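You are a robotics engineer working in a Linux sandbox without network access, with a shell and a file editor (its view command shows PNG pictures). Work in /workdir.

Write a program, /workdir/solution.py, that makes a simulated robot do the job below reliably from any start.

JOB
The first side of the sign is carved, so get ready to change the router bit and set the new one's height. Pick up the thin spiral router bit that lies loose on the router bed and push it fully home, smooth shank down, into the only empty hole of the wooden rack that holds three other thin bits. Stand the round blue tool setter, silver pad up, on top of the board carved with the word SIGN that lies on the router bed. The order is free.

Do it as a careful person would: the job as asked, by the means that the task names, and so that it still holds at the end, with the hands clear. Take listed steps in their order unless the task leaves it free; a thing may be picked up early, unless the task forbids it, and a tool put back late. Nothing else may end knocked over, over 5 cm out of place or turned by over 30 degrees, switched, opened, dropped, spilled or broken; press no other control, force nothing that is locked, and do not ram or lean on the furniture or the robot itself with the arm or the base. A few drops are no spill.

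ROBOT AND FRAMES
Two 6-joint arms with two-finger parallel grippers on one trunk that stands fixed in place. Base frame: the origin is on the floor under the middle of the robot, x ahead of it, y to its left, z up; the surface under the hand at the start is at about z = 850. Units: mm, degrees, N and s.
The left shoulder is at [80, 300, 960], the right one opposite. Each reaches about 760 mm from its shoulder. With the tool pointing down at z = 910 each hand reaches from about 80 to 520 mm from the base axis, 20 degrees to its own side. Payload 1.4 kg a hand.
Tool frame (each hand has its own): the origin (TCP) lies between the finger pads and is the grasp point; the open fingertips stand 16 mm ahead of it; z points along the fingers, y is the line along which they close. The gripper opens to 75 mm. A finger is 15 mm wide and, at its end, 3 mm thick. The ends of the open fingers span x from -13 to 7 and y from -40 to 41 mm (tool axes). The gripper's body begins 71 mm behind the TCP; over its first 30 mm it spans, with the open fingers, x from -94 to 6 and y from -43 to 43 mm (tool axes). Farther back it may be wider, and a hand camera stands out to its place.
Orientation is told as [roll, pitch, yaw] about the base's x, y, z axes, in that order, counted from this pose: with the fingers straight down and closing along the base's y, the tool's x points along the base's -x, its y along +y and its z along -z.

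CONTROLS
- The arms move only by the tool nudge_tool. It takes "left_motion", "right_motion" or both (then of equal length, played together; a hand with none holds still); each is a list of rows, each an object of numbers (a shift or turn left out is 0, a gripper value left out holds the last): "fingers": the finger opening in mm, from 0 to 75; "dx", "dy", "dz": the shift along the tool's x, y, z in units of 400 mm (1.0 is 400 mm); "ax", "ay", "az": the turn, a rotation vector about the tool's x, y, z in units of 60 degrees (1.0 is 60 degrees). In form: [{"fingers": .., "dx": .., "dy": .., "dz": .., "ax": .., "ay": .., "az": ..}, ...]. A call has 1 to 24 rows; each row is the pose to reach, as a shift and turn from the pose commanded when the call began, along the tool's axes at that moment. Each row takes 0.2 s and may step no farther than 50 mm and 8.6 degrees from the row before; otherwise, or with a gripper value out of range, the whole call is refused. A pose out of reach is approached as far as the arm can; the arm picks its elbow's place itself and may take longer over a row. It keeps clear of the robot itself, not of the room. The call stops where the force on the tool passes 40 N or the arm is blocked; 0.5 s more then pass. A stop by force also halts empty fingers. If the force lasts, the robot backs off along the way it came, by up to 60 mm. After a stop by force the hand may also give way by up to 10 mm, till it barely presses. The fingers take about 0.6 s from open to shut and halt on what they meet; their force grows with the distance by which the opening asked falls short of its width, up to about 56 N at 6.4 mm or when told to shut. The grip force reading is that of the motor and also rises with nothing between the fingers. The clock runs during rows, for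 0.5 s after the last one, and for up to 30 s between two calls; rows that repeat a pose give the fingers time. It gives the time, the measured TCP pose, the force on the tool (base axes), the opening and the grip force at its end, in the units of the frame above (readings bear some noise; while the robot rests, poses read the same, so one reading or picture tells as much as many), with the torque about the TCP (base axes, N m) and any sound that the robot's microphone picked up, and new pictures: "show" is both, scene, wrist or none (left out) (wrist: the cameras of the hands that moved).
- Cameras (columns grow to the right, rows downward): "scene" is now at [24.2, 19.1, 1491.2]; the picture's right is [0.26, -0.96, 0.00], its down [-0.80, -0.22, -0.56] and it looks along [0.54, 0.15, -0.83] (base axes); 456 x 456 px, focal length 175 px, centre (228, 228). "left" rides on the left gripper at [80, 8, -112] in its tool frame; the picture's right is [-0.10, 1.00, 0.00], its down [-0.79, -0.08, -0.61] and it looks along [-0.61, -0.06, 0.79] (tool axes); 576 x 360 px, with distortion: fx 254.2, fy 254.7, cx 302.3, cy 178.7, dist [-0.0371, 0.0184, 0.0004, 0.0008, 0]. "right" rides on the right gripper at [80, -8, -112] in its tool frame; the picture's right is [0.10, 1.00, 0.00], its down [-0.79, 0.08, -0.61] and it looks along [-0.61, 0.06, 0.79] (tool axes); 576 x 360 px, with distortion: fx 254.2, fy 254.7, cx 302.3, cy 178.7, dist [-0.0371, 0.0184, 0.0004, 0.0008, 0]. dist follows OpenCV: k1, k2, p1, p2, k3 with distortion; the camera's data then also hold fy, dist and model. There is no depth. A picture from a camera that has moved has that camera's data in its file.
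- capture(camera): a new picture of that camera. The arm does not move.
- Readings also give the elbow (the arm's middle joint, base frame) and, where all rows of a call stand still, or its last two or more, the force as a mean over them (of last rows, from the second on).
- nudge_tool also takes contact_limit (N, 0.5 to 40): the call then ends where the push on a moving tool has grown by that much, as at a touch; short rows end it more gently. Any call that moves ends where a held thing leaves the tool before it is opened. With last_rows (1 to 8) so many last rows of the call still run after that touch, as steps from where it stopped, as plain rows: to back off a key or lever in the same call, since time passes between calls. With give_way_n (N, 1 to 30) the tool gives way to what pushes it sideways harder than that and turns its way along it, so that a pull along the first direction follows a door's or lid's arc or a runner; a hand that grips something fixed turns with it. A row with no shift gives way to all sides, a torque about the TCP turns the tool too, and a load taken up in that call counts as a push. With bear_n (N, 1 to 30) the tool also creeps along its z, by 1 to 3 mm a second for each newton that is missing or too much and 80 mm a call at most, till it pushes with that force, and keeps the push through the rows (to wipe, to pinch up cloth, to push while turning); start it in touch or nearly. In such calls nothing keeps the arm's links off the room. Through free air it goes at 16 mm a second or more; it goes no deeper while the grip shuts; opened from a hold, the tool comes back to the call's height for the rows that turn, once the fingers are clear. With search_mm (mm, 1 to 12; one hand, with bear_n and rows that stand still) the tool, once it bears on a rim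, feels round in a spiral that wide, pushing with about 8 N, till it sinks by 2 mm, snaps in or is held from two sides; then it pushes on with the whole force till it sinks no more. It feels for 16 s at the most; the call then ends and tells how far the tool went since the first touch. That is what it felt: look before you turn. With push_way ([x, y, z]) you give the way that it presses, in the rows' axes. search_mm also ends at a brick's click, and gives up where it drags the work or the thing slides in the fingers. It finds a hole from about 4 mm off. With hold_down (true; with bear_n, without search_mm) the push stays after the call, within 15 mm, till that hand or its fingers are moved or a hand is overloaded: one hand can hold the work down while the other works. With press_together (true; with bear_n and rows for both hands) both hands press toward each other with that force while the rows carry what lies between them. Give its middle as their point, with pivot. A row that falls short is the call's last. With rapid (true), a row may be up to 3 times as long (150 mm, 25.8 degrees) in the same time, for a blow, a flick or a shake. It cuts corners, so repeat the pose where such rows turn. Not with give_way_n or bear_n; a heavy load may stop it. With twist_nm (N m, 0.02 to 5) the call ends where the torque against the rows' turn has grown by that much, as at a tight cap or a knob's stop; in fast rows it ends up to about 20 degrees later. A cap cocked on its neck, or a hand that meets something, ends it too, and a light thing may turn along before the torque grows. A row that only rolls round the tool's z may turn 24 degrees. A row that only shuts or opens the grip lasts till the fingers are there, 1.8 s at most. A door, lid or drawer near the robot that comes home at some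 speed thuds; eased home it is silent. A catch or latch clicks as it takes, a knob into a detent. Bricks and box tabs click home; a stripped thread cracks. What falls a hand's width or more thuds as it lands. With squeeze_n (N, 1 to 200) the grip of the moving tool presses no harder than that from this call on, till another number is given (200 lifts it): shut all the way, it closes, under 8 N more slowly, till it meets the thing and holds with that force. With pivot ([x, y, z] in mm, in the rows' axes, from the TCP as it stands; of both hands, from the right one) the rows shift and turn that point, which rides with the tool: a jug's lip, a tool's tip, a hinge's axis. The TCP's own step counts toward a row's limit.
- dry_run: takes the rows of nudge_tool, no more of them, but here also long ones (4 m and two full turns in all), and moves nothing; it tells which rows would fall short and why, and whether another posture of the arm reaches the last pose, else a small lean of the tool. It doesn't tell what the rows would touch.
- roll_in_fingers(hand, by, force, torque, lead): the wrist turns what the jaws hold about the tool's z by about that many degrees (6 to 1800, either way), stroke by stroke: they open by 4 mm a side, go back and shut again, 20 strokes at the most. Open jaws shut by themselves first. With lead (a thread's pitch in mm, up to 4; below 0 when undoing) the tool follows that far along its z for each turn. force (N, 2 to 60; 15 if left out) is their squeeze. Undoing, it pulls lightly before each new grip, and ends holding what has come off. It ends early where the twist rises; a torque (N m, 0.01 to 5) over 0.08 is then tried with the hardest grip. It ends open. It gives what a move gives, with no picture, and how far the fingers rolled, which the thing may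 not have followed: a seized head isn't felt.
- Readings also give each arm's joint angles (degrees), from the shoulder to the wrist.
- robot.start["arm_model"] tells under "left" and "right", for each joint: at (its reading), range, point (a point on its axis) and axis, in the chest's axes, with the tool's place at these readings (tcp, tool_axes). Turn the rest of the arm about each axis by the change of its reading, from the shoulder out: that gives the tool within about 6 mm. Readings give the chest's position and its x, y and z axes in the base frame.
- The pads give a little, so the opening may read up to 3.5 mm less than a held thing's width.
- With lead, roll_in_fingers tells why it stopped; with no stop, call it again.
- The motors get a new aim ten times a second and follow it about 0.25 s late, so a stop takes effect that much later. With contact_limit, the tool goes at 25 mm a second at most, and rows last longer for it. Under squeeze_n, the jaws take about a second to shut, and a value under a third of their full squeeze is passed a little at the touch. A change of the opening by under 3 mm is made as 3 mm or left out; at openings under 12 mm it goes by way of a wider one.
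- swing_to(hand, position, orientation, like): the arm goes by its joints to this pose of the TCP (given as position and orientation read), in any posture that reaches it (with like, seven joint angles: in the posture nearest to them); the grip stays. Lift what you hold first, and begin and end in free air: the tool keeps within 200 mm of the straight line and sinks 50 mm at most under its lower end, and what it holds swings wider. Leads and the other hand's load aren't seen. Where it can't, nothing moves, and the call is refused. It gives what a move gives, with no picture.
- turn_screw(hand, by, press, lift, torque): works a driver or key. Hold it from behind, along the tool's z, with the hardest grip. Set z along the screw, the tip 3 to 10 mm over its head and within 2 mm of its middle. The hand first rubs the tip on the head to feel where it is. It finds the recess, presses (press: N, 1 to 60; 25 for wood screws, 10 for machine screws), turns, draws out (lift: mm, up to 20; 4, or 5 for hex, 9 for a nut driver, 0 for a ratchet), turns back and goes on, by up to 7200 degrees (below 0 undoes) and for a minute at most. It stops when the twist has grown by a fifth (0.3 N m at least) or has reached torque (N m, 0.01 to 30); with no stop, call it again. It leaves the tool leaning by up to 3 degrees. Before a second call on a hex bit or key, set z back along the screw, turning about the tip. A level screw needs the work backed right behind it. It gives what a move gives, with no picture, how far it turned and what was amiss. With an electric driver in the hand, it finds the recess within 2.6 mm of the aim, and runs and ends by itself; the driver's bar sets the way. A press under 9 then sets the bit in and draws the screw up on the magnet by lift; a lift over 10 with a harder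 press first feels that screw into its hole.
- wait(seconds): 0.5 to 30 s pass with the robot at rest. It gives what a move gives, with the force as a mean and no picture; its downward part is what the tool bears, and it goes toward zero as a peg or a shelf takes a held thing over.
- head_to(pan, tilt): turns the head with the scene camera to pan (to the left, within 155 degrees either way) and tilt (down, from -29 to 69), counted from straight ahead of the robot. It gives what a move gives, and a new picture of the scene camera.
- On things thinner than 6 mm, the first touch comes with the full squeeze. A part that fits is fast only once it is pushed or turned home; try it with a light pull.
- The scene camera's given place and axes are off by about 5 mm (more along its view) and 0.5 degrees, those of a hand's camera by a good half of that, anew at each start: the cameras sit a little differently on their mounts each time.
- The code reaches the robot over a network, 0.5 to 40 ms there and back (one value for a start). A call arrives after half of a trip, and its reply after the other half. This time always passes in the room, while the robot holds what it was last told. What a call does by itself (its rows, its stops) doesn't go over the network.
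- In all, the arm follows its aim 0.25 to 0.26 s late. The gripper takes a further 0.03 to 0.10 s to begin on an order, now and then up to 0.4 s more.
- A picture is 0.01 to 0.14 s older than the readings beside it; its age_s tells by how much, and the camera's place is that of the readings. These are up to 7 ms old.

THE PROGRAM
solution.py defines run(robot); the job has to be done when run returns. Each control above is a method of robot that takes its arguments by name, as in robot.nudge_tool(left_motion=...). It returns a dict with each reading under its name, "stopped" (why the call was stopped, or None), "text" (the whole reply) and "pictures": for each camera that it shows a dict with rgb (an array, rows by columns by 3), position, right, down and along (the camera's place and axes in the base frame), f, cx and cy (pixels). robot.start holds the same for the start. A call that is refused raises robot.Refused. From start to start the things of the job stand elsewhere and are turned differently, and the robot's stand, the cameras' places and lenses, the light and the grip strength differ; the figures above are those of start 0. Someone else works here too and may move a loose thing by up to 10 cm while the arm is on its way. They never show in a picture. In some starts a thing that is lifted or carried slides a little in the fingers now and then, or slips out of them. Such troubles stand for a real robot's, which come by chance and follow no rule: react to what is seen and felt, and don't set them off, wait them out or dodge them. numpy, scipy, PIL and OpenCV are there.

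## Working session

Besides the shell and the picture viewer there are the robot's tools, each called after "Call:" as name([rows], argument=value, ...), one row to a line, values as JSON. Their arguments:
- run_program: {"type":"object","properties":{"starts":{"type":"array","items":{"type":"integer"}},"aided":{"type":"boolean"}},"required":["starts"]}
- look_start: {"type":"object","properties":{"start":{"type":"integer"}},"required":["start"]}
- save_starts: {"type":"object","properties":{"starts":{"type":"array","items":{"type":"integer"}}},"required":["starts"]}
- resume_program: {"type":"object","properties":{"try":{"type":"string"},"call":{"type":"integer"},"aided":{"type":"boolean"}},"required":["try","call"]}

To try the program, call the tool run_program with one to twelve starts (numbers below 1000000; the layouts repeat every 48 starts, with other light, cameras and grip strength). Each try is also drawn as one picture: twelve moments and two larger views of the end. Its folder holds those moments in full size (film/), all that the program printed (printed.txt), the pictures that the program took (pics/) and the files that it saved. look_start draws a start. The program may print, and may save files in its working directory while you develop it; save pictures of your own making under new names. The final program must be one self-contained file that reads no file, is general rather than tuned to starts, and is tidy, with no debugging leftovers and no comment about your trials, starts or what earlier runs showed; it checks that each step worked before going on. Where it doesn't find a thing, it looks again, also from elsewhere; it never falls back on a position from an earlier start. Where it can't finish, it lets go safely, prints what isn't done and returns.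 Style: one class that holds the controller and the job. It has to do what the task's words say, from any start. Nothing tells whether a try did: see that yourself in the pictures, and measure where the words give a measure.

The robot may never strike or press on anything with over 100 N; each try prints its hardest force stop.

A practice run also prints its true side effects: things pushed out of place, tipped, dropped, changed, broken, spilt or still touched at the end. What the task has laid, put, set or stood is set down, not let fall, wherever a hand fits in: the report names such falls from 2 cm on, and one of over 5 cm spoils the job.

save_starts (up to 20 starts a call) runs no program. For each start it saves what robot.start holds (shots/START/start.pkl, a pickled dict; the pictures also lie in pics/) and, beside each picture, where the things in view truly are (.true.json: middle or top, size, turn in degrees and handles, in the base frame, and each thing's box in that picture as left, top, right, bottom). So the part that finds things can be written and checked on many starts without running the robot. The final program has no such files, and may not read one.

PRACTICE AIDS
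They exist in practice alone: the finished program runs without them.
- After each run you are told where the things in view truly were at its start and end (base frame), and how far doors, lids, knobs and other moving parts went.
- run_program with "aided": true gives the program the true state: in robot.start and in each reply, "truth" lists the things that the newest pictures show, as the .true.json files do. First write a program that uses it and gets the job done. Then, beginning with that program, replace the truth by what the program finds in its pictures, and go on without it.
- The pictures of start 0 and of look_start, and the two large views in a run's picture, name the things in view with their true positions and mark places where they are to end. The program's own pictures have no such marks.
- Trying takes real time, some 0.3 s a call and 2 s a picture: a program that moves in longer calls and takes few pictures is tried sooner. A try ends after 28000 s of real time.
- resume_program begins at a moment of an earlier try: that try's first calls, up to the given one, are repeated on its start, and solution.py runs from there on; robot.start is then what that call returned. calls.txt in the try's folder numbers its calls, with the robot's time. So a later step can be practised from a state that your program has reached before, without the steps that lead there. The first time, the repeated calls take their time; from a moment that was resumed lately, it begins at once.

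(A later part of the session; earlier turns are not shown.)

```bash
cd /workdir; cat mk.sh; wc -l src/*.py; cat src/d_job.py
```

```text
#!/bin/bash
cat src/a_vision.py src/b_vision.py src/c_arm.py > core.py
if [ "$1" = final ]; then cat core.py src/d_job.py | grep -vE '^\s*(log|rep|keep)\(' > solution.py
else cat core.py src/d_job.py src/z_dev.py $1 > solution.py; fi
python3 -c "import ast;ast.parse(open('solution.py').read())"
  261 src/a_vision.py
  244 src/b_vision.py
   50 src/c_arm.py
  811 src/d_job.py
    4 src/only_bit.py
   35 src/x_deep.py
   19 src/x_near.py
   32 src/x_peck.py
   26 src/z_dev.py
 1482 total


class Job:
    """The controller and the job. A step that doesn't work out raises RuntimeError, and the job is taken up anew."""

    def __init__(self, robot):
        self.robot, self.now = robot, robot.start
        self.arms = {hand: arm_model(robot.start, hand) for hand in PARKING}
        self.holding, self.jerk = dict.fromkeys(PARKING), 0.0
        self.tip_pixels, self.tip_ranges = {hand: [] for hand in PARKING}, {hand: [] for hand in PARKING}
        self.edge = self.sign = self.setter_place = self.setter_lean = None
        self.rack = self.slot = self.bit_place = None
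        self.rack_slid = False

    # Moving

    def pose(self, hand):
        R = Rotation.from_euler("xyz", self.now[hand + "_orientation"], degrees=True).as_matrix() @ TOOL_DOWN
        return np.array(self.now[hand + "_position"], float), R

    def point(self, hand, about=FINGERTIP):
        p, R = self.pose(hand)
        return p + R @ about

    def width(self, hand):
        return self.now[hand + "_grip_width"]

    def holds(self, hand):
        """Whether the opening is that of the thing which the hand has taken."""
        thing = self.holding[hand]
        return thing is not None and WIDTHS[thing][0] < self.width(hand) < WIDTHS[thing][1]

    def follow(self, hand, poses, fingers=None, **options):
        """Takes the tool through poses that lie a row apart."""
        p0, R0 = self.pose(hand)
        for first in range(0, len(poses), 24):
            rows = []
            for p, R in poses[first:first + 24]:
                values = np.r_[R0.T @ (p - p0) / 400, turn_of(R0.T @ R) / 60]
                rows.append(dict(zip(("dx", "dy", "dz", "ax", "ay", "az"), map(float, values))))
                if fingers is not None:
                    rows[-1]["fingers"] = float(fingers)
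            self.now = self.robot.nudge_tool(**{hand + "_motion": rows}, **options)
            if self.now["stopped"]:
                raise RuntimeError("the %s arm stopped: %s" % (hand, self.now["stopped"]))
            if self.holding[hand] and not self.holds(hand):
                raise RuntimeError("the %s is not in the fingers" % self.holding[hand])
            p0, R0 = p, R

    def shift(self, hand, by, rotate=(0, 0, 0), about=FINGERTIP, pace=20.0):
        """Moves a point of the tool in a straight line and turns the tool about it."""
        p, R = self.pose(hand)
        by, rotate = np.array(by, float), np.array(rotate, float)
        count = int(max(1, np.ceil(np.linalg.norm(by) / pace), np.ceil(np.linalg.norm(rotate) / min(6, pace))))
        poses = []
        for part in np.arange(1, count + 1) / count:
            axes = turn(rotate * part) @ R
            poses.append((p + R @ about + by * part - axes @ about, axes))
        self.follow(hand, poses)

    def steer(self, hand, place, R, about=FINGERTIP, pace=20.0):
        self.shift(hand, place - self.point(hand, about), turn_of(R @ self.pose(hand)[1].T), about, pace)

    def reach(self, hand, place, R):
        """Joint angles that bring the fingertip to this place, or None."""
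        return inverse(self.arms[hand], place - R @ FINGERTIP, R)

    def spare(self, hand, place, R):
        """How far the joints are from their ends with the fingertip at this place."""
        arm, joints = self.arms[hand], self.reach(hand, place, R)
        return -np.inf if joints is None else min((joints - arm["low"]).min(), (arm["high"] - joints).min())

    def above(self, hand, place, R, height):
        """The place at this height from which the fingertip comes down: straight over it, else as steeply as it can."""
        rise, inward = max(0.0, height - place[2]), -level(self.facing(hand, place))
        places = [place + rise * (UP + slope * inward) for slope in (0.0, 0.25, 0.5, 1.0)]
        return next((over for over in places if self.reach(hand, over, R) is not None), places[-1])

    def rise(self, hand, height=CLEAR_HEIGHT):
        here, R = self.point(hand), self.pose(hand)[1]
        if here[2] < height - 12:
            self.shift(hand, self.above(hand, here, R, height + 6) - here)

    def travel(self, hand, place, R, height=CLEAR_HEIGHT):
        """Rises to this height, goes by the joints without dipping under it, and comes down to the place."""
        self.rise(hand, height)
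        arm, goal = self.arms[hand], self.reach(hand, self.above(hand, place, R, height), R)
        if goal is None:
            raise RuntimeError("a place is out of the %s hand's reach" % hand)
        joints = np.array(self.now[hand + "_joint angles"], float)[JOINTS]
        (p0, R0), (model_p, model_R) = self.pose(hand), forward(arm, joints)[:2]
        floor, way = min(height, self.point(hand)[2]), []
        for part in np.linspace(0, 1, 121):
            p, axes = forward(arm, joints + (goal - joints) * part)[:2]
            p, axes = p + (p0 - model_p) * (1 - part), turn(turn_of(R0 @ model_R.T) * (1 - part)) @ axes
            way.append((p + UP * max(0.0, floor - (p + axes @ FINGERTIP)[2]), axes))
        poses, last = [], way[0]
        for here, ahead in zip(way[1:], way[2:] + [None]):
            if ahead is None or np.linalg.norm(ahead[0] - last[0]) > 30 or np.linalg.norm(turn_of(ahead[1] @ last[1].T)) > 7.5:
                poses.append(here)
                last = here
        self.follow(hand, poses)
        self.steer(hand, place, R)

    def press(self, hand, way, limit, line, about=FINGERTIP, step=3.0, lag=9.0, least=0.0):
        """Moves along a line in small steps until the soft arm falls behind by lag, as it does at a touch.

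        The joints' friction lets the arm through in jerks, so it may fall behind by two of those without a touch, and
        by more before it gets going. Over the first part of the way (least) it pushes on against three times the lag."""
        start, trail = self.point(hand, about), [0.0]
        while True:
            off = line - self.point(hand, about)
            self.shift(hand, way * step + np.clip(0.5 * (off - way * (off @ way)), -step, step), pace=step)
            trail.append((self.point(hand, about) - start) @ way)
            if trail[-1] > limit:
                raise RuntimeError("the %s hand met nothing where it felt for it" % hand)
            self.jerk = np.diff(trail).max()
            window = round(max(3 * lag * (trail[-1] < least), 21 * (trail[-1] < 3), 2.2 * self.jerk, lag) / step)
            if len(trail) > window and trail[-1] - trail[-1 - window] < 0.25 * lag:
                log("   press", step, np.round(np.diff(trail), 1))
                return self.point(hand, about)

    def approach(self, place, R, about):
        """Brings a point of the tool down to a place, or till it rests, in steps that the joints' friction lets through."""
        self.steer("right", np.r_[place[:2], max(place[2] + 8, self.point("right", about)[2])], R, about, pace=6)
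        lag = 0.0
        for _ in range(14):
            before = self.point("right", about)
            off = place - before
            if off[2] > -1 or lag > (6 if off[2] > -3 else 15):
                break
            step = min(-0.8 * off[2], 3.0)
            self.shift("right", np.r_[0.7 * off[:2], -step], pace=1.5)
            lag = lag + step if before[2] - self.point("right", about)[2] < 0.35 else 0.0

    def peck(self, goal, about):
        """Lowers a point of the tool gently onto the goal until it rests or has sunk past it; gives where it got to."""
        still = 0
        for _ in range(36):
            before = self.point("right", about)
            off = goal - before
            self.shift("right", np.r_[np.clip(0.7 * off[:2], -0.8, 0.8) * (off[2] < -0.4), -1.2], pace=0.6)
            here = self.point("right", about)
            still = still + 1 if before[2] - here[2] < 0.35 else 0
            if here[2] < goal[2] - 4 or 1.2 * still >= max(3.5, 1.5 * self.jerk) + 5 * (off[2] < -1.5):
                break
        return here

    def grip(self, hand, opening, thing=None, **options):
        """Sets the fingers; with a thing named, they have to hold it from now on."""
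        self.holding[hand] = thing
        self.follow(hand, [self.pose(hand)] * 5, fingers=opening, **options)

    def seize(self, hand, thing):
        """Shuts the fingers with all their force; tells whether they have the thing."""
        self.grip(hand, 0, squeeze_n=200)
        self.holding[hand] = thing if WIDTHS[thing][0] < self.width(hand) < WIDTHS[thing][1] else None
        return self.holds(hand)

    def facing(self, hand, place):
        return heading_of(place - self.arms[hand]["point"][1])

    def least_lean(self, hand, place, heading, low=0):
        """The smallest lean of the tool with which the fingertip gets to this place."""
        for lean in range(low, 48, 2):
            if self.reach(hand, place, tool_axes(heading, lean)) is not None:
                return lean
        raise RuntimeError("a place is out of the %s hand's reach" % hand)

    def within_reach(self, hand, place):
        heading = self.facing(hand, place)
        return self.reach(hand, place - 30 * level(heading), tool_axes(heading, 44)) is not None

    def park(self, hand):
        place, heading = PARKING[hand]
        if np.linalg.norm(self.point(hand) - place) > 40:
            self.travel(hand, np.array(place), tool_axes(heading, 0))

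    # Looking

    def look(self, hand):
        """A view from the hand, its camera placed so that the fingertips show where the readings put them."""
        view = make_view(self.robot.capture(camera=hand)["pictures"][hand])
        fingertip, pixels, ranges = self.point(hand), self.tip_pixels[hand], self.tip_ranges[hand]
        if self.width(hand) < 0.6:
            score, pixel = find_wedge(view, project(view, fingertip), 3.0, 0.29, 0.29)
            pixels += [pixel] * bool(score > 0.92)
        elif self.width(hand) > 70:
            score, distance = range_fingertips(view, fingertip + np.outer([-1, 1], self.pose(hand)[1][:, 1]) * (self.width(hand) + 3) / 2)
            ranges += [distance] * bool(score > 0.9)
            log("range", score, distance)
        sight = rays(view, sorted(pixels, key=lambda pixel: pixel[1])[len(pixels) // 2]) if pixels else fingertip - view["t"]
        view["t"] = fingertip - unit(sight) * (np.median(ranges) if ranges else np.linalg.norm(fingertip - view["t"]))
        view["fingertip"] = project(view, fingertip)
        view["hidden"] = hand_mask(view["hue"].shape, view["fingertip"], 0.1 if hand == "right" else -0.1, self.width(hand))
        keep(self, hand, view)
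        return view

    def look_at(self, hand, place, gap, aside=0.0, height=CLEAR_HEIGHT):
        """A view with the fingers pointing at the place from this far, as steeply as the arm can."""
        heading = self.facing(hand, place) + aside
        for lean in range(0, 60, 3):
            R = tool_axes(heading, lean)
            if self.reach(hand, place - gap * R[:, 2], R) is not None:
                self.travel(hand, place - gap * R[:, 2], R, height)
                return self.look(hand)
        raise RuntimeError("a place is out of the %s hand's sight" % hand)

    def sight_fingers(self, hand, opening, sightings):
        """Looks at the fingertips over the bed's bare front strip, in one place after another, till they show clearly."""
        self.grip(hand, opening)
        for along in (-60, 20, -130, 80):
            if not sightings:
                y = along if hand == "right" else -along
                self.look_at(hand, self.edge[0] + 35 * level(self.edge[1]) + (y - self.edge[0][1]) * level(self.edge[1] + 90), 50)

    def on_bed(self, place, margin=0.0):
        return (place - self.edge[0]) @ level(self.edge[1]) > margin

    def overview(self, attempt=0):
        """With both hands out of the way: a view of the whole bed from the head, in which its front edge shows."""
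        for hand in PARKING:
            self.park(hand)
        for pan in np.roll([10, 30, -15], -attempt):
            self.now = self.robot.head_to(pan=float(pan), tilt=52.0)
            view = make_view(self.now["pictures"]["scene"])
            keep(self, "scene", view)
            self.edge = find_front_edge(view, BED, np.array([400.0, -100.0]), 220) or self.edge
            if self.edge:
                return view
        raise RuntimeError("the bed's front edge is not to be seen")

    def sweep(self, hand, centre):
        """Places all over the bed that the hand can look at, the nearest to this centre first."""
        across, side = level(self.edge[1]), level(self.edge[1] + 90)
        grid = [self.edge[0] + across * depth + side * along for depth in (60, 170, 280) for along in range(-400, 741, 140)]
        return sorted((place for place in grid if self.within_reach(hand, place)), key=lambda place: np.linalg.norm(place - centre))

    def boards(self, view, size, tint, hand):
        """The boards of this kind on the bed and within the hand's reach, in a view of the whole bed."""
        found = find_boards(view, size, tint, self.arms[hand]["point"][1], 700)
        return [board for board in found if self.on_bed(board[1]) and self.within_reach(hand, board[1])]

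    # The tool setter

    def see_sign(self):
        """Takes the sign's pose from a view of the left hand; gives that view and the turn that levels it."""
        for _ in range(3):
            expected = self.sign["middle"]
            view = self.look_at("left", expected - 55 * level(self.facing("left", expected)), 135, height=BED + 55)
            signs = [as_board(middle, yaw + quarter) for _, middle, yaw in find_boards(view, SIGN, 1, expected, 140, seen=0.35)[:1] for quarter in (0, 90)]
            for _ in range(2):
                signs = list(filter(None, (fit_board(view, SIGN, sign["middle"], sign["axes"]) for sign in signs)))
            sign = max(signs, key=lambda sign: sign["tint"], default=None)
            log("sign seen", sign and (sign["middle"], sign["tint"], np.degrees(sign["axes"][:2, 2])), "from", expected)
            if sign is None or sign["tint"] < 0.02:
                break
            self.sign = dict(sign, middle=self.point("left") + levelling(sign) @ (sign["middle"] - self.point("left")))
            if np.linalg.norm(self.sign["middle"] - expected) < 45:
                return view, sign
        raise RuntimeError("the hand doesn't see the sign")

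    def setter_is_on_sign(self):
        """Whether the setter is seen in the sign's middle, where the letters bear it level."""
        view, sign = self.see_sign()
< truncated lines 281-541 >
...ends[1] - ends[0]) @ R[:, 1])
        room = min(38 + 35 * slant, max(14.0, 2 * self.from_rack(ends).min() - 58))
        aim, relief = lambda: ends[0] + at * unit(ends[1] - ends[0]), 5.0
        for attempt in range(7):
            self.travel("right", aim() + 24 * UP, R, BED + (24 if np.linalg.norm(aim() - self.point("right")) < 45 else 55))
            self.grip("right", room)
            if attempt == 0:
                ends = ends + sideways_to_bit(self.look("right"), ends)
                log("sideways", aim() - self.point("right"))
                self.steer("right", aim() + 24 * UP, R, pace=6)
            self.press("right", -UP, 50, aim())
            self.shift("right", relief * UP, pace=3)
            touch = self.point("right")
            ends = gauge_bit(self.look("right"), ends, touch)
            rep(self, "at bit")
            if ends is None:
                break
            off = (aim() - touch) @ turn(UP * heading)
            log("pinch off", off, "length", np.linalg.norm(ends[1] - ends[0]))
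            if abs(off[0]) < slack and abs(off[1]) < 5:
                if self.seize("right", "bit"):
                    return self.lift_bit(ends - touch)
                log("missed")
                self.grip("right", room)
                relief /= 2
        raise RuntimeError("the fingers didn't get astride the bit")

    def lay_bit(self, roll=None):
        """Lays the bit flat in a clear spot, letting it turn in the fingers as it meets the bed."""
        place = self.clear_spot(65)
        heading = self.facing("right", place)
        lean = self.least_lean("right", place + 40 * level(heading) + 85 * UP, heading)
        R = tool_axes(heading, PICK_LEAN) if roll is None else tool_axes(heading, lean, roll)
        way = unit(unit(R[:, 0] * [1, 1, 0]) - UP)
        self.travel("right", place - 56 * way, R)
        self.grip("right", 0, "bit", squeeze_n=EASED_GRIP)
        self.bit_place = self.press("right", way, 90, place, least=46.0)
        self.shift("right", -5 * way)
        self.grip("right", 16, squeeze_n=200)
        self.shift("right", 40 * UP, pace=8)
        rep(self, "laid")

    def take_bit(self, ends):
        """Lifts the bit by its flutes and gives its ends in the tool's axes, or else only lays it so that this can be done."""
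        axis = heading_of(ends[1] - ends[0])
        for lean, off in product(PICK_LEAN + np.array([0, 5, 9]), (0, 12, -12, 24, -24)):
            if self.can_pinch(ends[0], axis + off, lean) and self.free_sight(ends, axis + off, lean) > 10:
                return self.pinch_bit(ends, PINCH_AT, 2.0, axis + off, lean)
        cost = lambda lean, off, flip: lean + 1.5 * abs(off) + flip / 20 - 3 * min(10, self.free_sight(ends, axis + off + flip, lean))
        for lean, off, flip in sorted(product(range(0, 49, 6), range(-45, 46, 15), (0, 180)), key=lambda grasp: cost(*grasp)):
            if self.can_pinch(ends.mean(0), axis + off + flip, lean):
                log("plain grasp", lean, off, flip)
                self.pinch_bit(ends, BIT_LENGTH / 2, 6.0, axis + off + flip, lean)
                self.lay_bit(-100.0 if flip else 0.0)
                return None
        raise RuntimeError("the bit lies where the hand can't take it")

    def ledge(self):
        """A point of the rack's near top edge beside the empty hole, the way across the rack from it, and the way up."""
        along, across, up = self.rack["axes"].T
        across = across * np.sign(across @ level(self.facing("right", self.hole())))
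        return self.hole() + 8 * np.sign(SLOTS[self.slot]) * along - RACK[1] / 2 * across, across, up

    def rest_bit(self, held):
        """Lays the bit across the rack's top with its flutes out over the edge; gives the tool's axes for that."""
        for height in (40,) + (16, 2) * 4:
            edge, across, up = self.ledge()
            R = levelling(self.rack).T @ tool_axes(heading_of(across), PICK_LEAN + 2)
            place = edge - OVERHANG * across + height * up
            if height > 30:
                self.travel("right", place - 15 * across, R, BED + 55)
            elif height > 10:
                self.steer("right", place, R, held[0], pace=6)
            else:
                self.approach(place, R, held[0])
            self.watch_rack()
            edge, across, up = self.ledge()
            off = np.array([across, np.cross(up, across), up]) @ (self.point("right", held[0]) - edge)
            log("rest off", off)
            rep(self, "resting")
            if -2.0 < off[0] + OVERHANG < 2.8 and abs(off[1]) < 3.5 and off[2] < 4.6:
                self.grip("right", 20)
                return R
        raise RuntimeError("the bit didn't get onto the rack's edge")

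    def regrip_bit(self, R):
        """Takes the flutes, which stand out over the rack's edge, deep between the fingers, where they can't turn.

        Gives the bit's ends in the tool's axes, and whether they stood out far enough for more than a pinch. The shut
        fingers hide the shank, so its end is measured just before, and again if the hand slides as they shut."""
        overhangs, gap = [], 10.0
        for attempt in range(7):
            view, fingertip = self.look("right"), self.point("right")
            self.refit_rack(view)
            edge, across, up = self.ledge()
            ends = find_resting_bit(view, edge, across, up)
            rep(self, "dipped")
            if ends is not None:
                overhangs.append((edge - ends[0]) @ across)
                tail, depth = (ends[0] - fingertip) @ across, (ends[0] - fingertip) @ up
                log("overhang", overhangs[-1], "tail", tail, (ends[0] - fingertip) @ np.cross(up, across), depth)
                deep = -8.5 < tail < 1.2 * depth - 4 and 3.5 < depth < 9.5
                short = np.median(overhangs) < 8.5 and tail < -3 and depth > -0.5 if attempt else overhangs[0] < 10
                gap += 2.0 * (attempt > 0 and depth < 4.5)
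                if deep or short:
                    caught = self.seize("right", "bit")
                    log("slid", self.point("right") - fingertip, caught)
                    if caught and (not deep or abs((self.point("right") - fingertip) @ view["R"][:, 1]) < 0.5):
                        return self.lift_bit(ends - self.point("right")), deep
                    self.grip("right", 20)
                    if caught:
                        continue
                    gap -= 3.0
            overhang = np.median(overhangs or [OVERHANG])
            before = 2.5 if overhang < 8.5 else np.clip(gap, overhang - 5, overhang + 0.5)
            place = edge - before * across + 0.6 * up
            self.shift("right", 16 * UP, pace=5)
            self.approach(place + 2 * up, R, FINGERTIP)
            self.peck(place, FINGERTIP)
        self.grip("right", 0, "bit", squeeze_n=200)
        raise RuntimeError("the fingers didn't get round the flutes")

    def hold_bit_fast(self, held):
        """Changes the pinch for a deep grip; gives the bit's ends in the tool's axes."""
        for _ in range(4):
            held, deep = self.regrip_bit(self.rest_bit(held))
            if deep:
                return held
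        raise RuntimeError("the fingers didn't get round the flutes")

    # Racking the bit

    def racking_axes(self, held):
        """The tool's axes that stand the held bit on its shank, with the hand off the rack and far from its joints' ends."""
        lean = 90 - lean_of(held)
        outward, best = self.rack["axes"][:, 0] * np.sign(SLOTS[self.slot]), (-np.inf, None)
        for heading in range(-120, 121, 3):
            R = tool_axes(heading, lean, 180)
            if self.from_rack([self.hole() - 130 * level(heading)])[0] > 60:
                spare = min(self.spare("right", self.hole() + z * UP, R) for z in (0, 70))
                best = max(best, (spare - 10 * np.sign(level(heading) @ outward), heading, R), key=lambda choice: choice[0])
        if best[1] is None:
            raise RuntimeError("the hole is out of the right hand's reach")
        log("racking", best[:2], lean)
        return best[2]

    def bring_bit_over_hole(self, held):
        """Carries the bit over the hole and squares it to the rack; gives the tool's axes for that."""
        for aside in (0, 40, -40, 0):
            expected, R = self.hole(), self.racking_axes(held)
            self.travel("right", expected + 70 * UP - 40 * level(heading_of(R[:, 2]) + aside), R, BED + 105)
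            rep(self, "over rack")
            view = self.look("right")
            if self.see_rack(view, self.rack["middle"]) and self.refit_rack(view) and np.linalg.norm(self.hole() - expected) < 40:
                break
        else:
            raise RuntimeError("the rack is not seen under the bit")
        for height in (32, 24):
            self.steer("right", self.hole() + height * UP, R, held[1], pace=8)
            self.watch_rack()
            axes = self.pose("right")[1]
            tilt = np.degrees(np.cross(axes @ unit(held[0] - held[1]), self.rack["axes"][:, 2]))
            R = turn(np.clip(tilt, -10, 10)) @ axes
            log("tilt", tilt)
            rep(self, "square")
        return R

    def off_hole(self, about):
        """By sight: how far a point of the bit is beside the hole if it is level with the rack's top, and how far over that."""
        view = self.watch_rack()
        point, up = self.point("right", about), self.rack["axes"][:, 2]
        height, sight = (point - self.hole()) @ up, point - view["t"]
        return point - sight * height / (sight @ up) - self.hole(), height

    def find_hole(self, about, R):
        """Pecks where the hole most likely is, by sight and by where it was missed, until the bit sinks in."""
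        beside = self.hole() + 8 * self.rack["axes"][:, 0] * np.sign(SLOTS[self.slot])
        self.steer("right", beside + 20 * UP, R, about, pace=5)
        here = self.press("right", -UP, 42, beside, about, step=1.5, lag=8.0, least=9.0)
        log("top", here, "seen", self.hole())
        rep(self, "top")
        grid = np.stack([*np.meshgrid(*[np.arange(-4, 4.01, 0.1)] * 2), np.zeros((81, 81))], -1)
        chance = np.exp(-0.5 * ((grid[..., :2] / [0.9, 0.6]) ** 2).sum(-1))
        grid, tops, aim, drift = grid @ turn(UP * heading_of(R[:, 2])).T, [], np.zeros(3), np.zeros(3)
        for count in range(PECKS):
            off = self.off_hole(about)[0]
            chance *= 1 - 0.7 * np.exp(-(np.linalg.norm(grid - off, axis=-1) / 0.55) ** 2)
            drift += 0.3 * np.clip(off - aim, -1, 1) * (count > 1)
            tops.append(here[2])
            aim = grid.reshape(-1, 3)[np.argmax(blur(chance, 5.0))]
            log("peck", count, "off", off, "aim", aim, "z", here[2], "height", 0, "drift", drift)
            mouth = np.r_[(here - off + aim - drift)[:2], np.median(tops[-5:])]
            self.shift("right", 22 * UP, pace=8)
            self.approach(mouth + 4 * UP, R, about)
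            here = self.peck(mouth, about)
            log("   landed", here - mouth)
            rep(self, "  ")
            if here[2] < mouth[2] - 3:
                return np.r_[here[:2], mouth[2]]
        raise RuntimeError("the bit didn't find the hole")

    def push_home(self, mouth, held):
        """Pushes the bit down the hole, makes sure by sight that it is in it, and lets go."""
        depth = mouth[2] - self.press("right", -UP, 22, mouth, held[1], step=2.0, lag=16.0)[2]
        off, height = self.off_hole(held[1] + depth * unit(held[0] - held[1]))
        log("depth", depth, off, height, self.now["right_wrist_force"])
        rep(self, "home")
        if depth < 12 or height > 9 or np.linalg.norm(off) > 2.5:
            raise RuntimeError("the bit didn't go down the hole")
        self.shift("right", 12 * UP, pace=4)
        self.grip("right", 20)
        rep(self, "released")
        self.shift("right", 45 * UP, pace=8)

    def standing_height(self, view):
        """How far the bit in the hole that was empty stands out of the rack, or None if there is none."""
        heights = np.arange(0, BIT_LENGTH + 1)
        line = project(view, self.hole() + np.outer(heights, self.rack["axes"][:, 2]))
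        ends = trace_rod(view, line[0], line[-1], 3, 0.12) if self.rack["stems"][self.slot] > 0.25 else None
        return None if ends is None else heights[np.argmin(np.linalg.norm(line - ends[1], axis=1))]

    def rack_bit(self, attempt):
        view = self.locate_rack(attempt)
        if self.rack["stems"][self.slot] < 0.25:
            self.sight_fingers("right", 75, self.tip_ranges["right"])
            self.sight_fingers("right", 0, self.tip_pixels["right"])
            ends = self.locate_bit(view)
            for _ in range(3):
                held = self.take_bit(ends)
                if held is not None:
                    break
                self.grip("right", 0)
                ends = self.locate_bit(self.look_at("right", self.bit_place, 90))
            else:
                raise RuntimeError("the bit can't be laid the right way round")
            held = self.hold_bit_fast(held)
            self.push_home(self.find_hole(held[1], self.bring_bit_over_hole(held)), held)
            view = self.locate_rack(attempt)
        height = self.standing_height(view)
        log("height", height)
        rep(self, "end")
        if height is None or abs(height - BIT_OUT) > 4:
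            raise RuntimeError("the bit is not seen fully home in the rack")

    # The whole job

    def let_go(self, hand):
        """Sets down what the hand still holds and lifts the hand clear."""
        if not self.holds(hand):
            if self.holding[hand] == "bit":
                self.bit_place = np.r_[self.point(hand)[:2], BED]
            self.holding[hand] = None
        elif self.holding[hand] == "setter":
            self.set_setter_down(self.setter_place)
        else:
            self.shift(hand, 30 * UP, pace=4)
            self.lay_bit()
        self.rise(hand)

    def persist(self, step, hand, attempts):
        """Tries a step until it works; gives what went wrong last if it never does."""
        trouble = None
        for attempt in range(attempts):
            try:
                self.let_go(hand)
                step(attempt)
                return None
            except (RuntimeError, self.robot.Refused) as error:
                trouble = str(error)
                log("TROUBLE", trouble)
                rep(self, "trouble", hand)
        return trouble

    def run(self):
        trouble = self.persist(self.stand_setter, "left", 10)
        if trouble:
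            print("Not done: the tool setter does not stand on the sign (%s)." % trouble)
        trouble = self.persist(self.rack_bit, "right", 8)
        if trouble:
            print("Not done: the spiral bit is not home in the rack (%s)." % trouble)
        for hand in PARKING:
            self.persist(lambda attempt: self.rise(hand, BED + 140), hand, 3)


def run(robot):
    Job(robot).run()
```

```bash
cd /workdir; sed -n 275,420p src/d_job.py
```

```text
    def take_setter(self, foot):
        """Comes down round the setter until the fingers touch, centres them by sight and grips it by its rim."""
        sure = False
        for _ in range(6):
            heading = self.facing("left", foot)
            R = tool_axes(heading, self.least_lean("left", foot, heading, self.setter_lean))
            back = level(heading) * np.interp(self.setter_lean, [0, 15, 40], [6.5, 6.0, 2.0])
            self.travel("left", foot - back + 38 * UP, R, foot[2] + 38)
            seen = find_setter(self.look("left"))
            log("over setter", seen, "from", foot)
            if seen is None:
                break
            if np.linalg.norm(seen - foot) > 12:
                foot, sure = seen, False
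                continue
            touch = self.press("left", -UP, 60, (foot if sure else seen) - back)
            foot, sure = find_setter(self.look("left"), 0.4), True
            log("at setter", foot, "touch", touch)
            rep(self, "touch", "left")
            if foot is None:
                break
            off = (foot - back - touch) @ turn(UP * heading)
            if abs(off[0]) < 4.5 and abs(off[1]) < 7 and off[2] > -11:
                self.setter_place = np.r_[foot[:2], touch[2]]
                self.grip("left", 0, "setter", squeeze_n=200)
                return
        raise RuntimeError("the fingers didn't get round the setter")

    def set_setter_down(self, place):
        """Lowers the setter till it stands, the hand leaning as it did when it took it, and lets go."""
        heading, over = self.facing("left", place), place + 32 * UP
        self.travel("left", over, tool_axes(heading, self.least_lean("left", over, heading, self.setter_lean)), over[2])
        self.press("left", -UP, 70, place - 4 * level(heading))
        log("aim", place - 4 * level(heading))
        rep(self, "set down", "left")
        self.shift("left", 5 * UP)
        self.grip("left", 75)
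        self.shift("left", 50 * UP, pace=10)

    def stand_setter(self, attempt):
        view = self.overview(attempt)
        signs = self.boards(view, SIGN, 1, "left")
        spots = find_blue_spots(view, np.array([520.0, 180.0]), 420)
        spots = [spot for spot in spots if self.on_bed(spot) and self.within_reach("left", spot)]
        log("signs", signs[:2], "spots", spots[:3])
        if not signs:
            raise RuntimeError("the sign is not to be seen")
        self.sign = as_board(*signs[0][1:])
        self.grip("left", 75)
        if self.setter_is_on_sign():
            return
        self.sight_fingers("left", 75, self.tip_ranges["left"])
        for spot in spots[:3] + self.sweep("left", self.sign["middle"]):
            view = self.look_at("left", spot, 130, [0, 15, -15][attempt % 3])
            foot = find_setter(view)
            log("setter seen", foot, "from", spot)
            if foot is not None and self.on_bed(foot, -25):
                break
        else:
            raise RuntimeError("the setter is not to be seen")
        places = [np.r_[place[:2], BED + 45] for place in (foot, self.sign["middle"])]
        self.setter_lean = max(self.least_lean("left", p + 15 * level(self.facing("left", p)), self.facing("left", p)) for p in places)
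        log("lean", self.setter_lean)
        self.take_setter(foot)
        rep(self, "gripped", "left")
        self.set_setter_down(self.sign["middle"])
        if not self.setter_is_on_sign():
            raise RuntimeError("the setter is not seen standing in the middle of the sign")

    # The rack

    def hole(self):
        return self.rack["middle"] + SLOTS[self.slot] * self.rack["axes"][:, 0]

    def see_rack(self, view, near):
        """Takes the pose of a rack with three bits, or four once it is known, from a view of the right hand."""
        for _, middle, yaw in find_boards(view, RACK, -1, near, 130)[:2]:
            axes = turn(UP * yaw)
            if self.rack and axes[:, 0] @ self.rack["axes"][:, 0] < 0:
                axes = turn(UP * 180) @ axes
            rack = fit_board(view, RACK, middle, axes, SLOTS)
            log("rack", rack and [rack[k] for k in ("middle", "stems", "holes", "tint")])
            if rack is None or rack["tint"] > -0.025:
                continue
            empty = np.flatnonzero(rack["stems"] < 0.25)
            if len(empty) == 1 and rack["holes"][empty[0]] > 0.3:
                self.rack, self.slot = rack, int(empty[0])
                return True
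            if self.rack and set(empty) <= {self.slot} and np.linalg.norm(rack["middle"] - near) < 50:
                self.rack = rack
                return True
        return False

    def refit_rack(self, view):
        """Takes the rack's pose anew from a close view in which the fingers may hide the hole; tells whether it is seen."""
        filled = [i != self.slot for i in range(len(SLOTS))]
        for off in [np.zeros(3)] + [view["R"] @ level(heading) * 12 for heading in range(0, 360, 60)]:
            rack = fit_board(view, RACK, self.rack["middle"] + off, self.rack["axes"], SLOTS, filled)
            log("refit", rack and [rack[k] for k in ("middle", "stems", "holes", "tint")], rack and np.degrees(rack["axes"][:2, 2]))
            stems = np.sort(rack["stems"][filled]) if rack else np.zeros(3)
            if stems[1] > 0.3 and np.linalg.norm(rack["middle"] - self.rack["middle"]) < (26 if stems[0] > 0.08 else 14):
                self.rack = rack
                return True
        return False

    def watch_rack(self):
        """A view from the right hand, with the rack's pose taken from it."""
        view = self.look("right")
        if not self.refit_rack(view):
            raise RuntimeError("the rack is not seen under the bit")
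        return view

    def locate_rack(self, attempt=0):
        """Looks for the rack where it was, then wherever the head sees such a board; gives the view that shows it."""
        self.grip("right", 75)
        for from_head in (False, True)[self.rack is None:]:
            places = [board[1] for board in self.boards(self.overview(attempt), RACK, -1, "right")[:3]] if from_head else [self.rack["middle"]]
            log("rack places", places)
            for place in places:
                view = self.look_at("right", place + 15 * level(self.facing("right", place)), 90, [0, 15, -15][attempt % 3])
                if self.see_rack(view, place):
                    return view
        raise RuntimeError("the rack is not to be seen")

    def from_rack(self, places):
        ends = self.rack["middle"] + np.outer(SLOTS[[0, -1]], self.rack["axes"][:, 0])
        return segment_distance(np.array(places)[:, :2], *ends[:, :2])

    # Finding and taking the bit

    def clear_spot(self, depth):
        """A place before the right arm, this far behind the bed's edge, away from the rack and the loose bit."""
        across, side = level(self.edge[1]), level(self.edge[1] + 90)
        places = [self.edge[0] + across * depth + side * (y - self.edge[0][1]) for y in (-220, -160, -280, -100, -340)]
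        room = self.from_rack(places)
        if self.bit_place is not None and not self.holding["right"]:
            room = np.minimum(room, np.linalg.norm(np.array(places) - self.bit_place, axis=1))
        return places[int(np.argmax(np.minimum(room, 80)))]

    def bits_in(self, view):
        """The loose bits within reach in a view; what is seen through the row of standing bits doesn't count."""
        found = []
        for ends in find_bits(view, BED):
            middle = ends.mean(0)
            sight = [on_level(view, project(view, middle), BED + z) for z in range(10, 50, 5)]
            if self.on_bed(middle, -20) and self.from_rack(sight).min() > 15 and self.within_reach("right", middle):
```

```bash
cd /workdir; sed -n 420,548p src/d_job.py
```

```text
            if self.on_bed(middle, -20) and self.from_rack(sight).min() > 15 and self.within_reach("right", middle):
                found.append(ends)
        return found

    def make_room(self, view, ends):
        """If a finger doesn't fit between this bit and the rack, slides the rack a little away from it, once only."""
        if self.rack_slid or self.from_rack(ends).min() > 70:
            return
        self.see_rack(view, self.rack["middle"])
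        log("room", self.from_rack(np.linspace(*ends, 5)).min())
        if self.from_rack(np.linspace(*ends, 5)).min() < RACK[1] / 2 + 14:
            along = unit(self.rack["axes"][:, 0] * [1, 1, 0])
            self.slide_rack(along * np.sign(along @ (self.rack["middle"] - ends.mean(0))))

    def slide_rack(self, way, distance=26.0):
        """Feels for the rack's top at one end, then pushes that end's face with the shut fingertips, well over the bed."""
        self.locate_rack()
        self.grip("right", 0)
        end = self.rack["middle"] - RACK[0] / 2 * way
        heading = self.facing("right", end)
        R = tool_axes(heading, self.least_lean("right", end + 30 * level(heading), heading))
        self.travel("right", end + 15 * way + 30 * UP, R, BED + 60)
        end[2] = self.press("right", -UP, 55, end + 15 * way)[2] - 0.4 * RACK[2]
        rep(self, "on rack")
        self.shift("right", 24 * UP, pace=8)
        self.shift("right", -34 * way, pace=8)
        self.approach(end - 19 * way, R, FINGERTIP)
        rep(self, "beside")
        self.rack_slid = True
        for _ in range(25):
            off = end + (distance - 5) * way - self.point("right")
            if off @ way > 1:
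                self.shift("right", np.r_[4 * unit(off[:2]), np.clip(off[2] / 2, -2, 2)], pace=2)
        rep(self, "slid rack")
        self.shift("right", 55 * UP - 12 * way, pace=8)
        self.rack["middle"] += distance * way
        self.locate_rack()
        self.grip("right", 0)
        rep(self, "after sliding")

    def examine_bit(self, ends):
        """Looks closely at what seems to be the bit: its fluted end and its other end, or None."""
        evidence = 0.0
        for gap, aside in ((62, 0), (38, 20), (38, -20), (30, 0)):
            middle = ends.mean(0)
            view = self.look_at("right", middle + 22 * level(self.facing("right", middle)), gap, aside, BED + 55)
            seen = sorted(self.bits_in(view), key=lambda e: np.linalg.norm(e.mean(0) - middle))
            log("close look", [e.ravel() for e in seen])
            if not seen or np.linalg.norm(seen[0].mean(0) - middle) > 130:
                return None
            moved = np.linalg.norm(seen[0].mean(0) - middle) > 25
            ends = seen[0] if (seen[0][1] - seen[0][0]) @ (ends[1] - ends[0]) > 0 else seen[0][::-1]
            evidence = 0.0 if moved else evidence + flutes_first(view, ends)
            self.make_room(view, ends)
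            log("flutes", evidence)
            if abs(evidence) > 0.9:
                break
        return ends if evidence >= 0 else ends[::-1]

    def search_views(self, view):
        """This view, then views of the bit's last place, of the rack's free end from both sides, and of the bed all round."""
        centre = self.rack["middle"] - RACK[2] * UP if self.bit_place is None else self.bit_place
        yield view
        yield self.look_at("right", centre, 120)
        for aside in (-30, 30):
            yield self.look_at("right", self.hole(), 75, aside)
        for place in self.sweep("right", centre):
            yield self.look_at("right", place, 120)

    def locate_bit(self, first_view):
        """Searches for the loose bit: its fluted end and its other end."""
        for view in self.search_views(first_view):
            log("search", [e.mean(0) for e in self.bits_in(view)])
            for rough in self.bits_in(view)[:2]:
                self.make_room(view, rough)
                ends = self.examine_bit(rough)
                if ends is not None:
                    self.bit_place = ends.mean(0)
                    return ends
        raise RuntimeError("the loose bit is not to be seen")

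    def can_pinch(self, place, heading, lean):
        """Whether the hand gets to the place in this attitude, with its camera clear of the rack."""
        R = tool_axes(heading, lean)
        camera = place + R @ (CAMERA_CORNER - FINGERTIP)
        return (level(heading) @ level(self.facing("right", place)) > -0.2
                and (camera[2] > BED + 60 or self.from_rack([camera])[0] > 55)
                and all(self.reach("right", place + UP * z, R) is not None for z in (0, 30)))

    def free_sight(self, ends, heading, lean):
        """How far the camera's lines of sight to these ends pass by the rack and its bits, with the hand between them."""
        eye = ends.mean(0) + tool_axes(heading, lean) @ (CAMERA_CORNER - FINGERTIP)
        lines = np.concatenate([np.linspace(end, eye, 40) for end in ends])
        return (self.from_rack(lines) - np.interp(lines[:, 2] - BED, [20, 24, 44, 54], [27, 8, 8, -50])).min()

    def lift_bit(self, lying):
        """Lifts the bit, whose ends lay so from the fingertip as the fingers shut; gives its ends in the tool's axes."""
        R = self.pose("right")[1]
        log("lying", lying @ R)
        rep(self, "pinched")
        self.shift("right", 40 * UP, -2 * R[:, 1], pace=4)
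        return FINGERTIP + lying @ R * [1, 0, 1] / np.linalg.norm(unit(lying[1] - lying[0]) @ R[:, ::2])

    def pinch_bit(self, ends, at, slack, heading, lean):
        """Grips the bit this far from its fluted end, touching the bed astride it; gives its ends in the tool's axes."""
        R = tool_axes(heading, lean)
        slant = abs(unit(ends[1] - ends[0]) @ R[:, 1])
        room = min(38 + 35 * slant, max(14.0, 2 * self.from_rack(ends).min() - 58))
        aim, relief = lambda: ends[0] + at * unit(ends[1] - ends[0]), 5.0
        for attempt in range(7):
            self.travel("right", aim() + 24 * UP, R, BED + (24 if np.linalg.norm(aim() - self.point("right")) < 45 else 55))
            self.grip("right", room)
            if attempt == 0:
                ends = ends + sideways_to_bit(self.look("right"), ends)
                log("sideways", aim() - self.point("right"))
                self.steer("right", aim() + 24 * UP, R, pace=6)
            self.press("right", -UP, 50, aim())
            self.shift("right", relief * UP, pace=3)
            touch = self.point("right")
            ends = gauge_bit(self.look("right"), ends, touch)
            rep(self, "at bit")
            if ends is None:
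                break
            off = (aim() - touch) @ turn(UP * heading)
            log("pinch off", off, "length", np.linalg.norm(ends[1] - ends[0]))
            if abs(off[0]) < slack and abs(off[1]) < 5:
                if self.seize("right", "bit"):
                    return self.lift_bit(ends - touch)
                log("missed")
```

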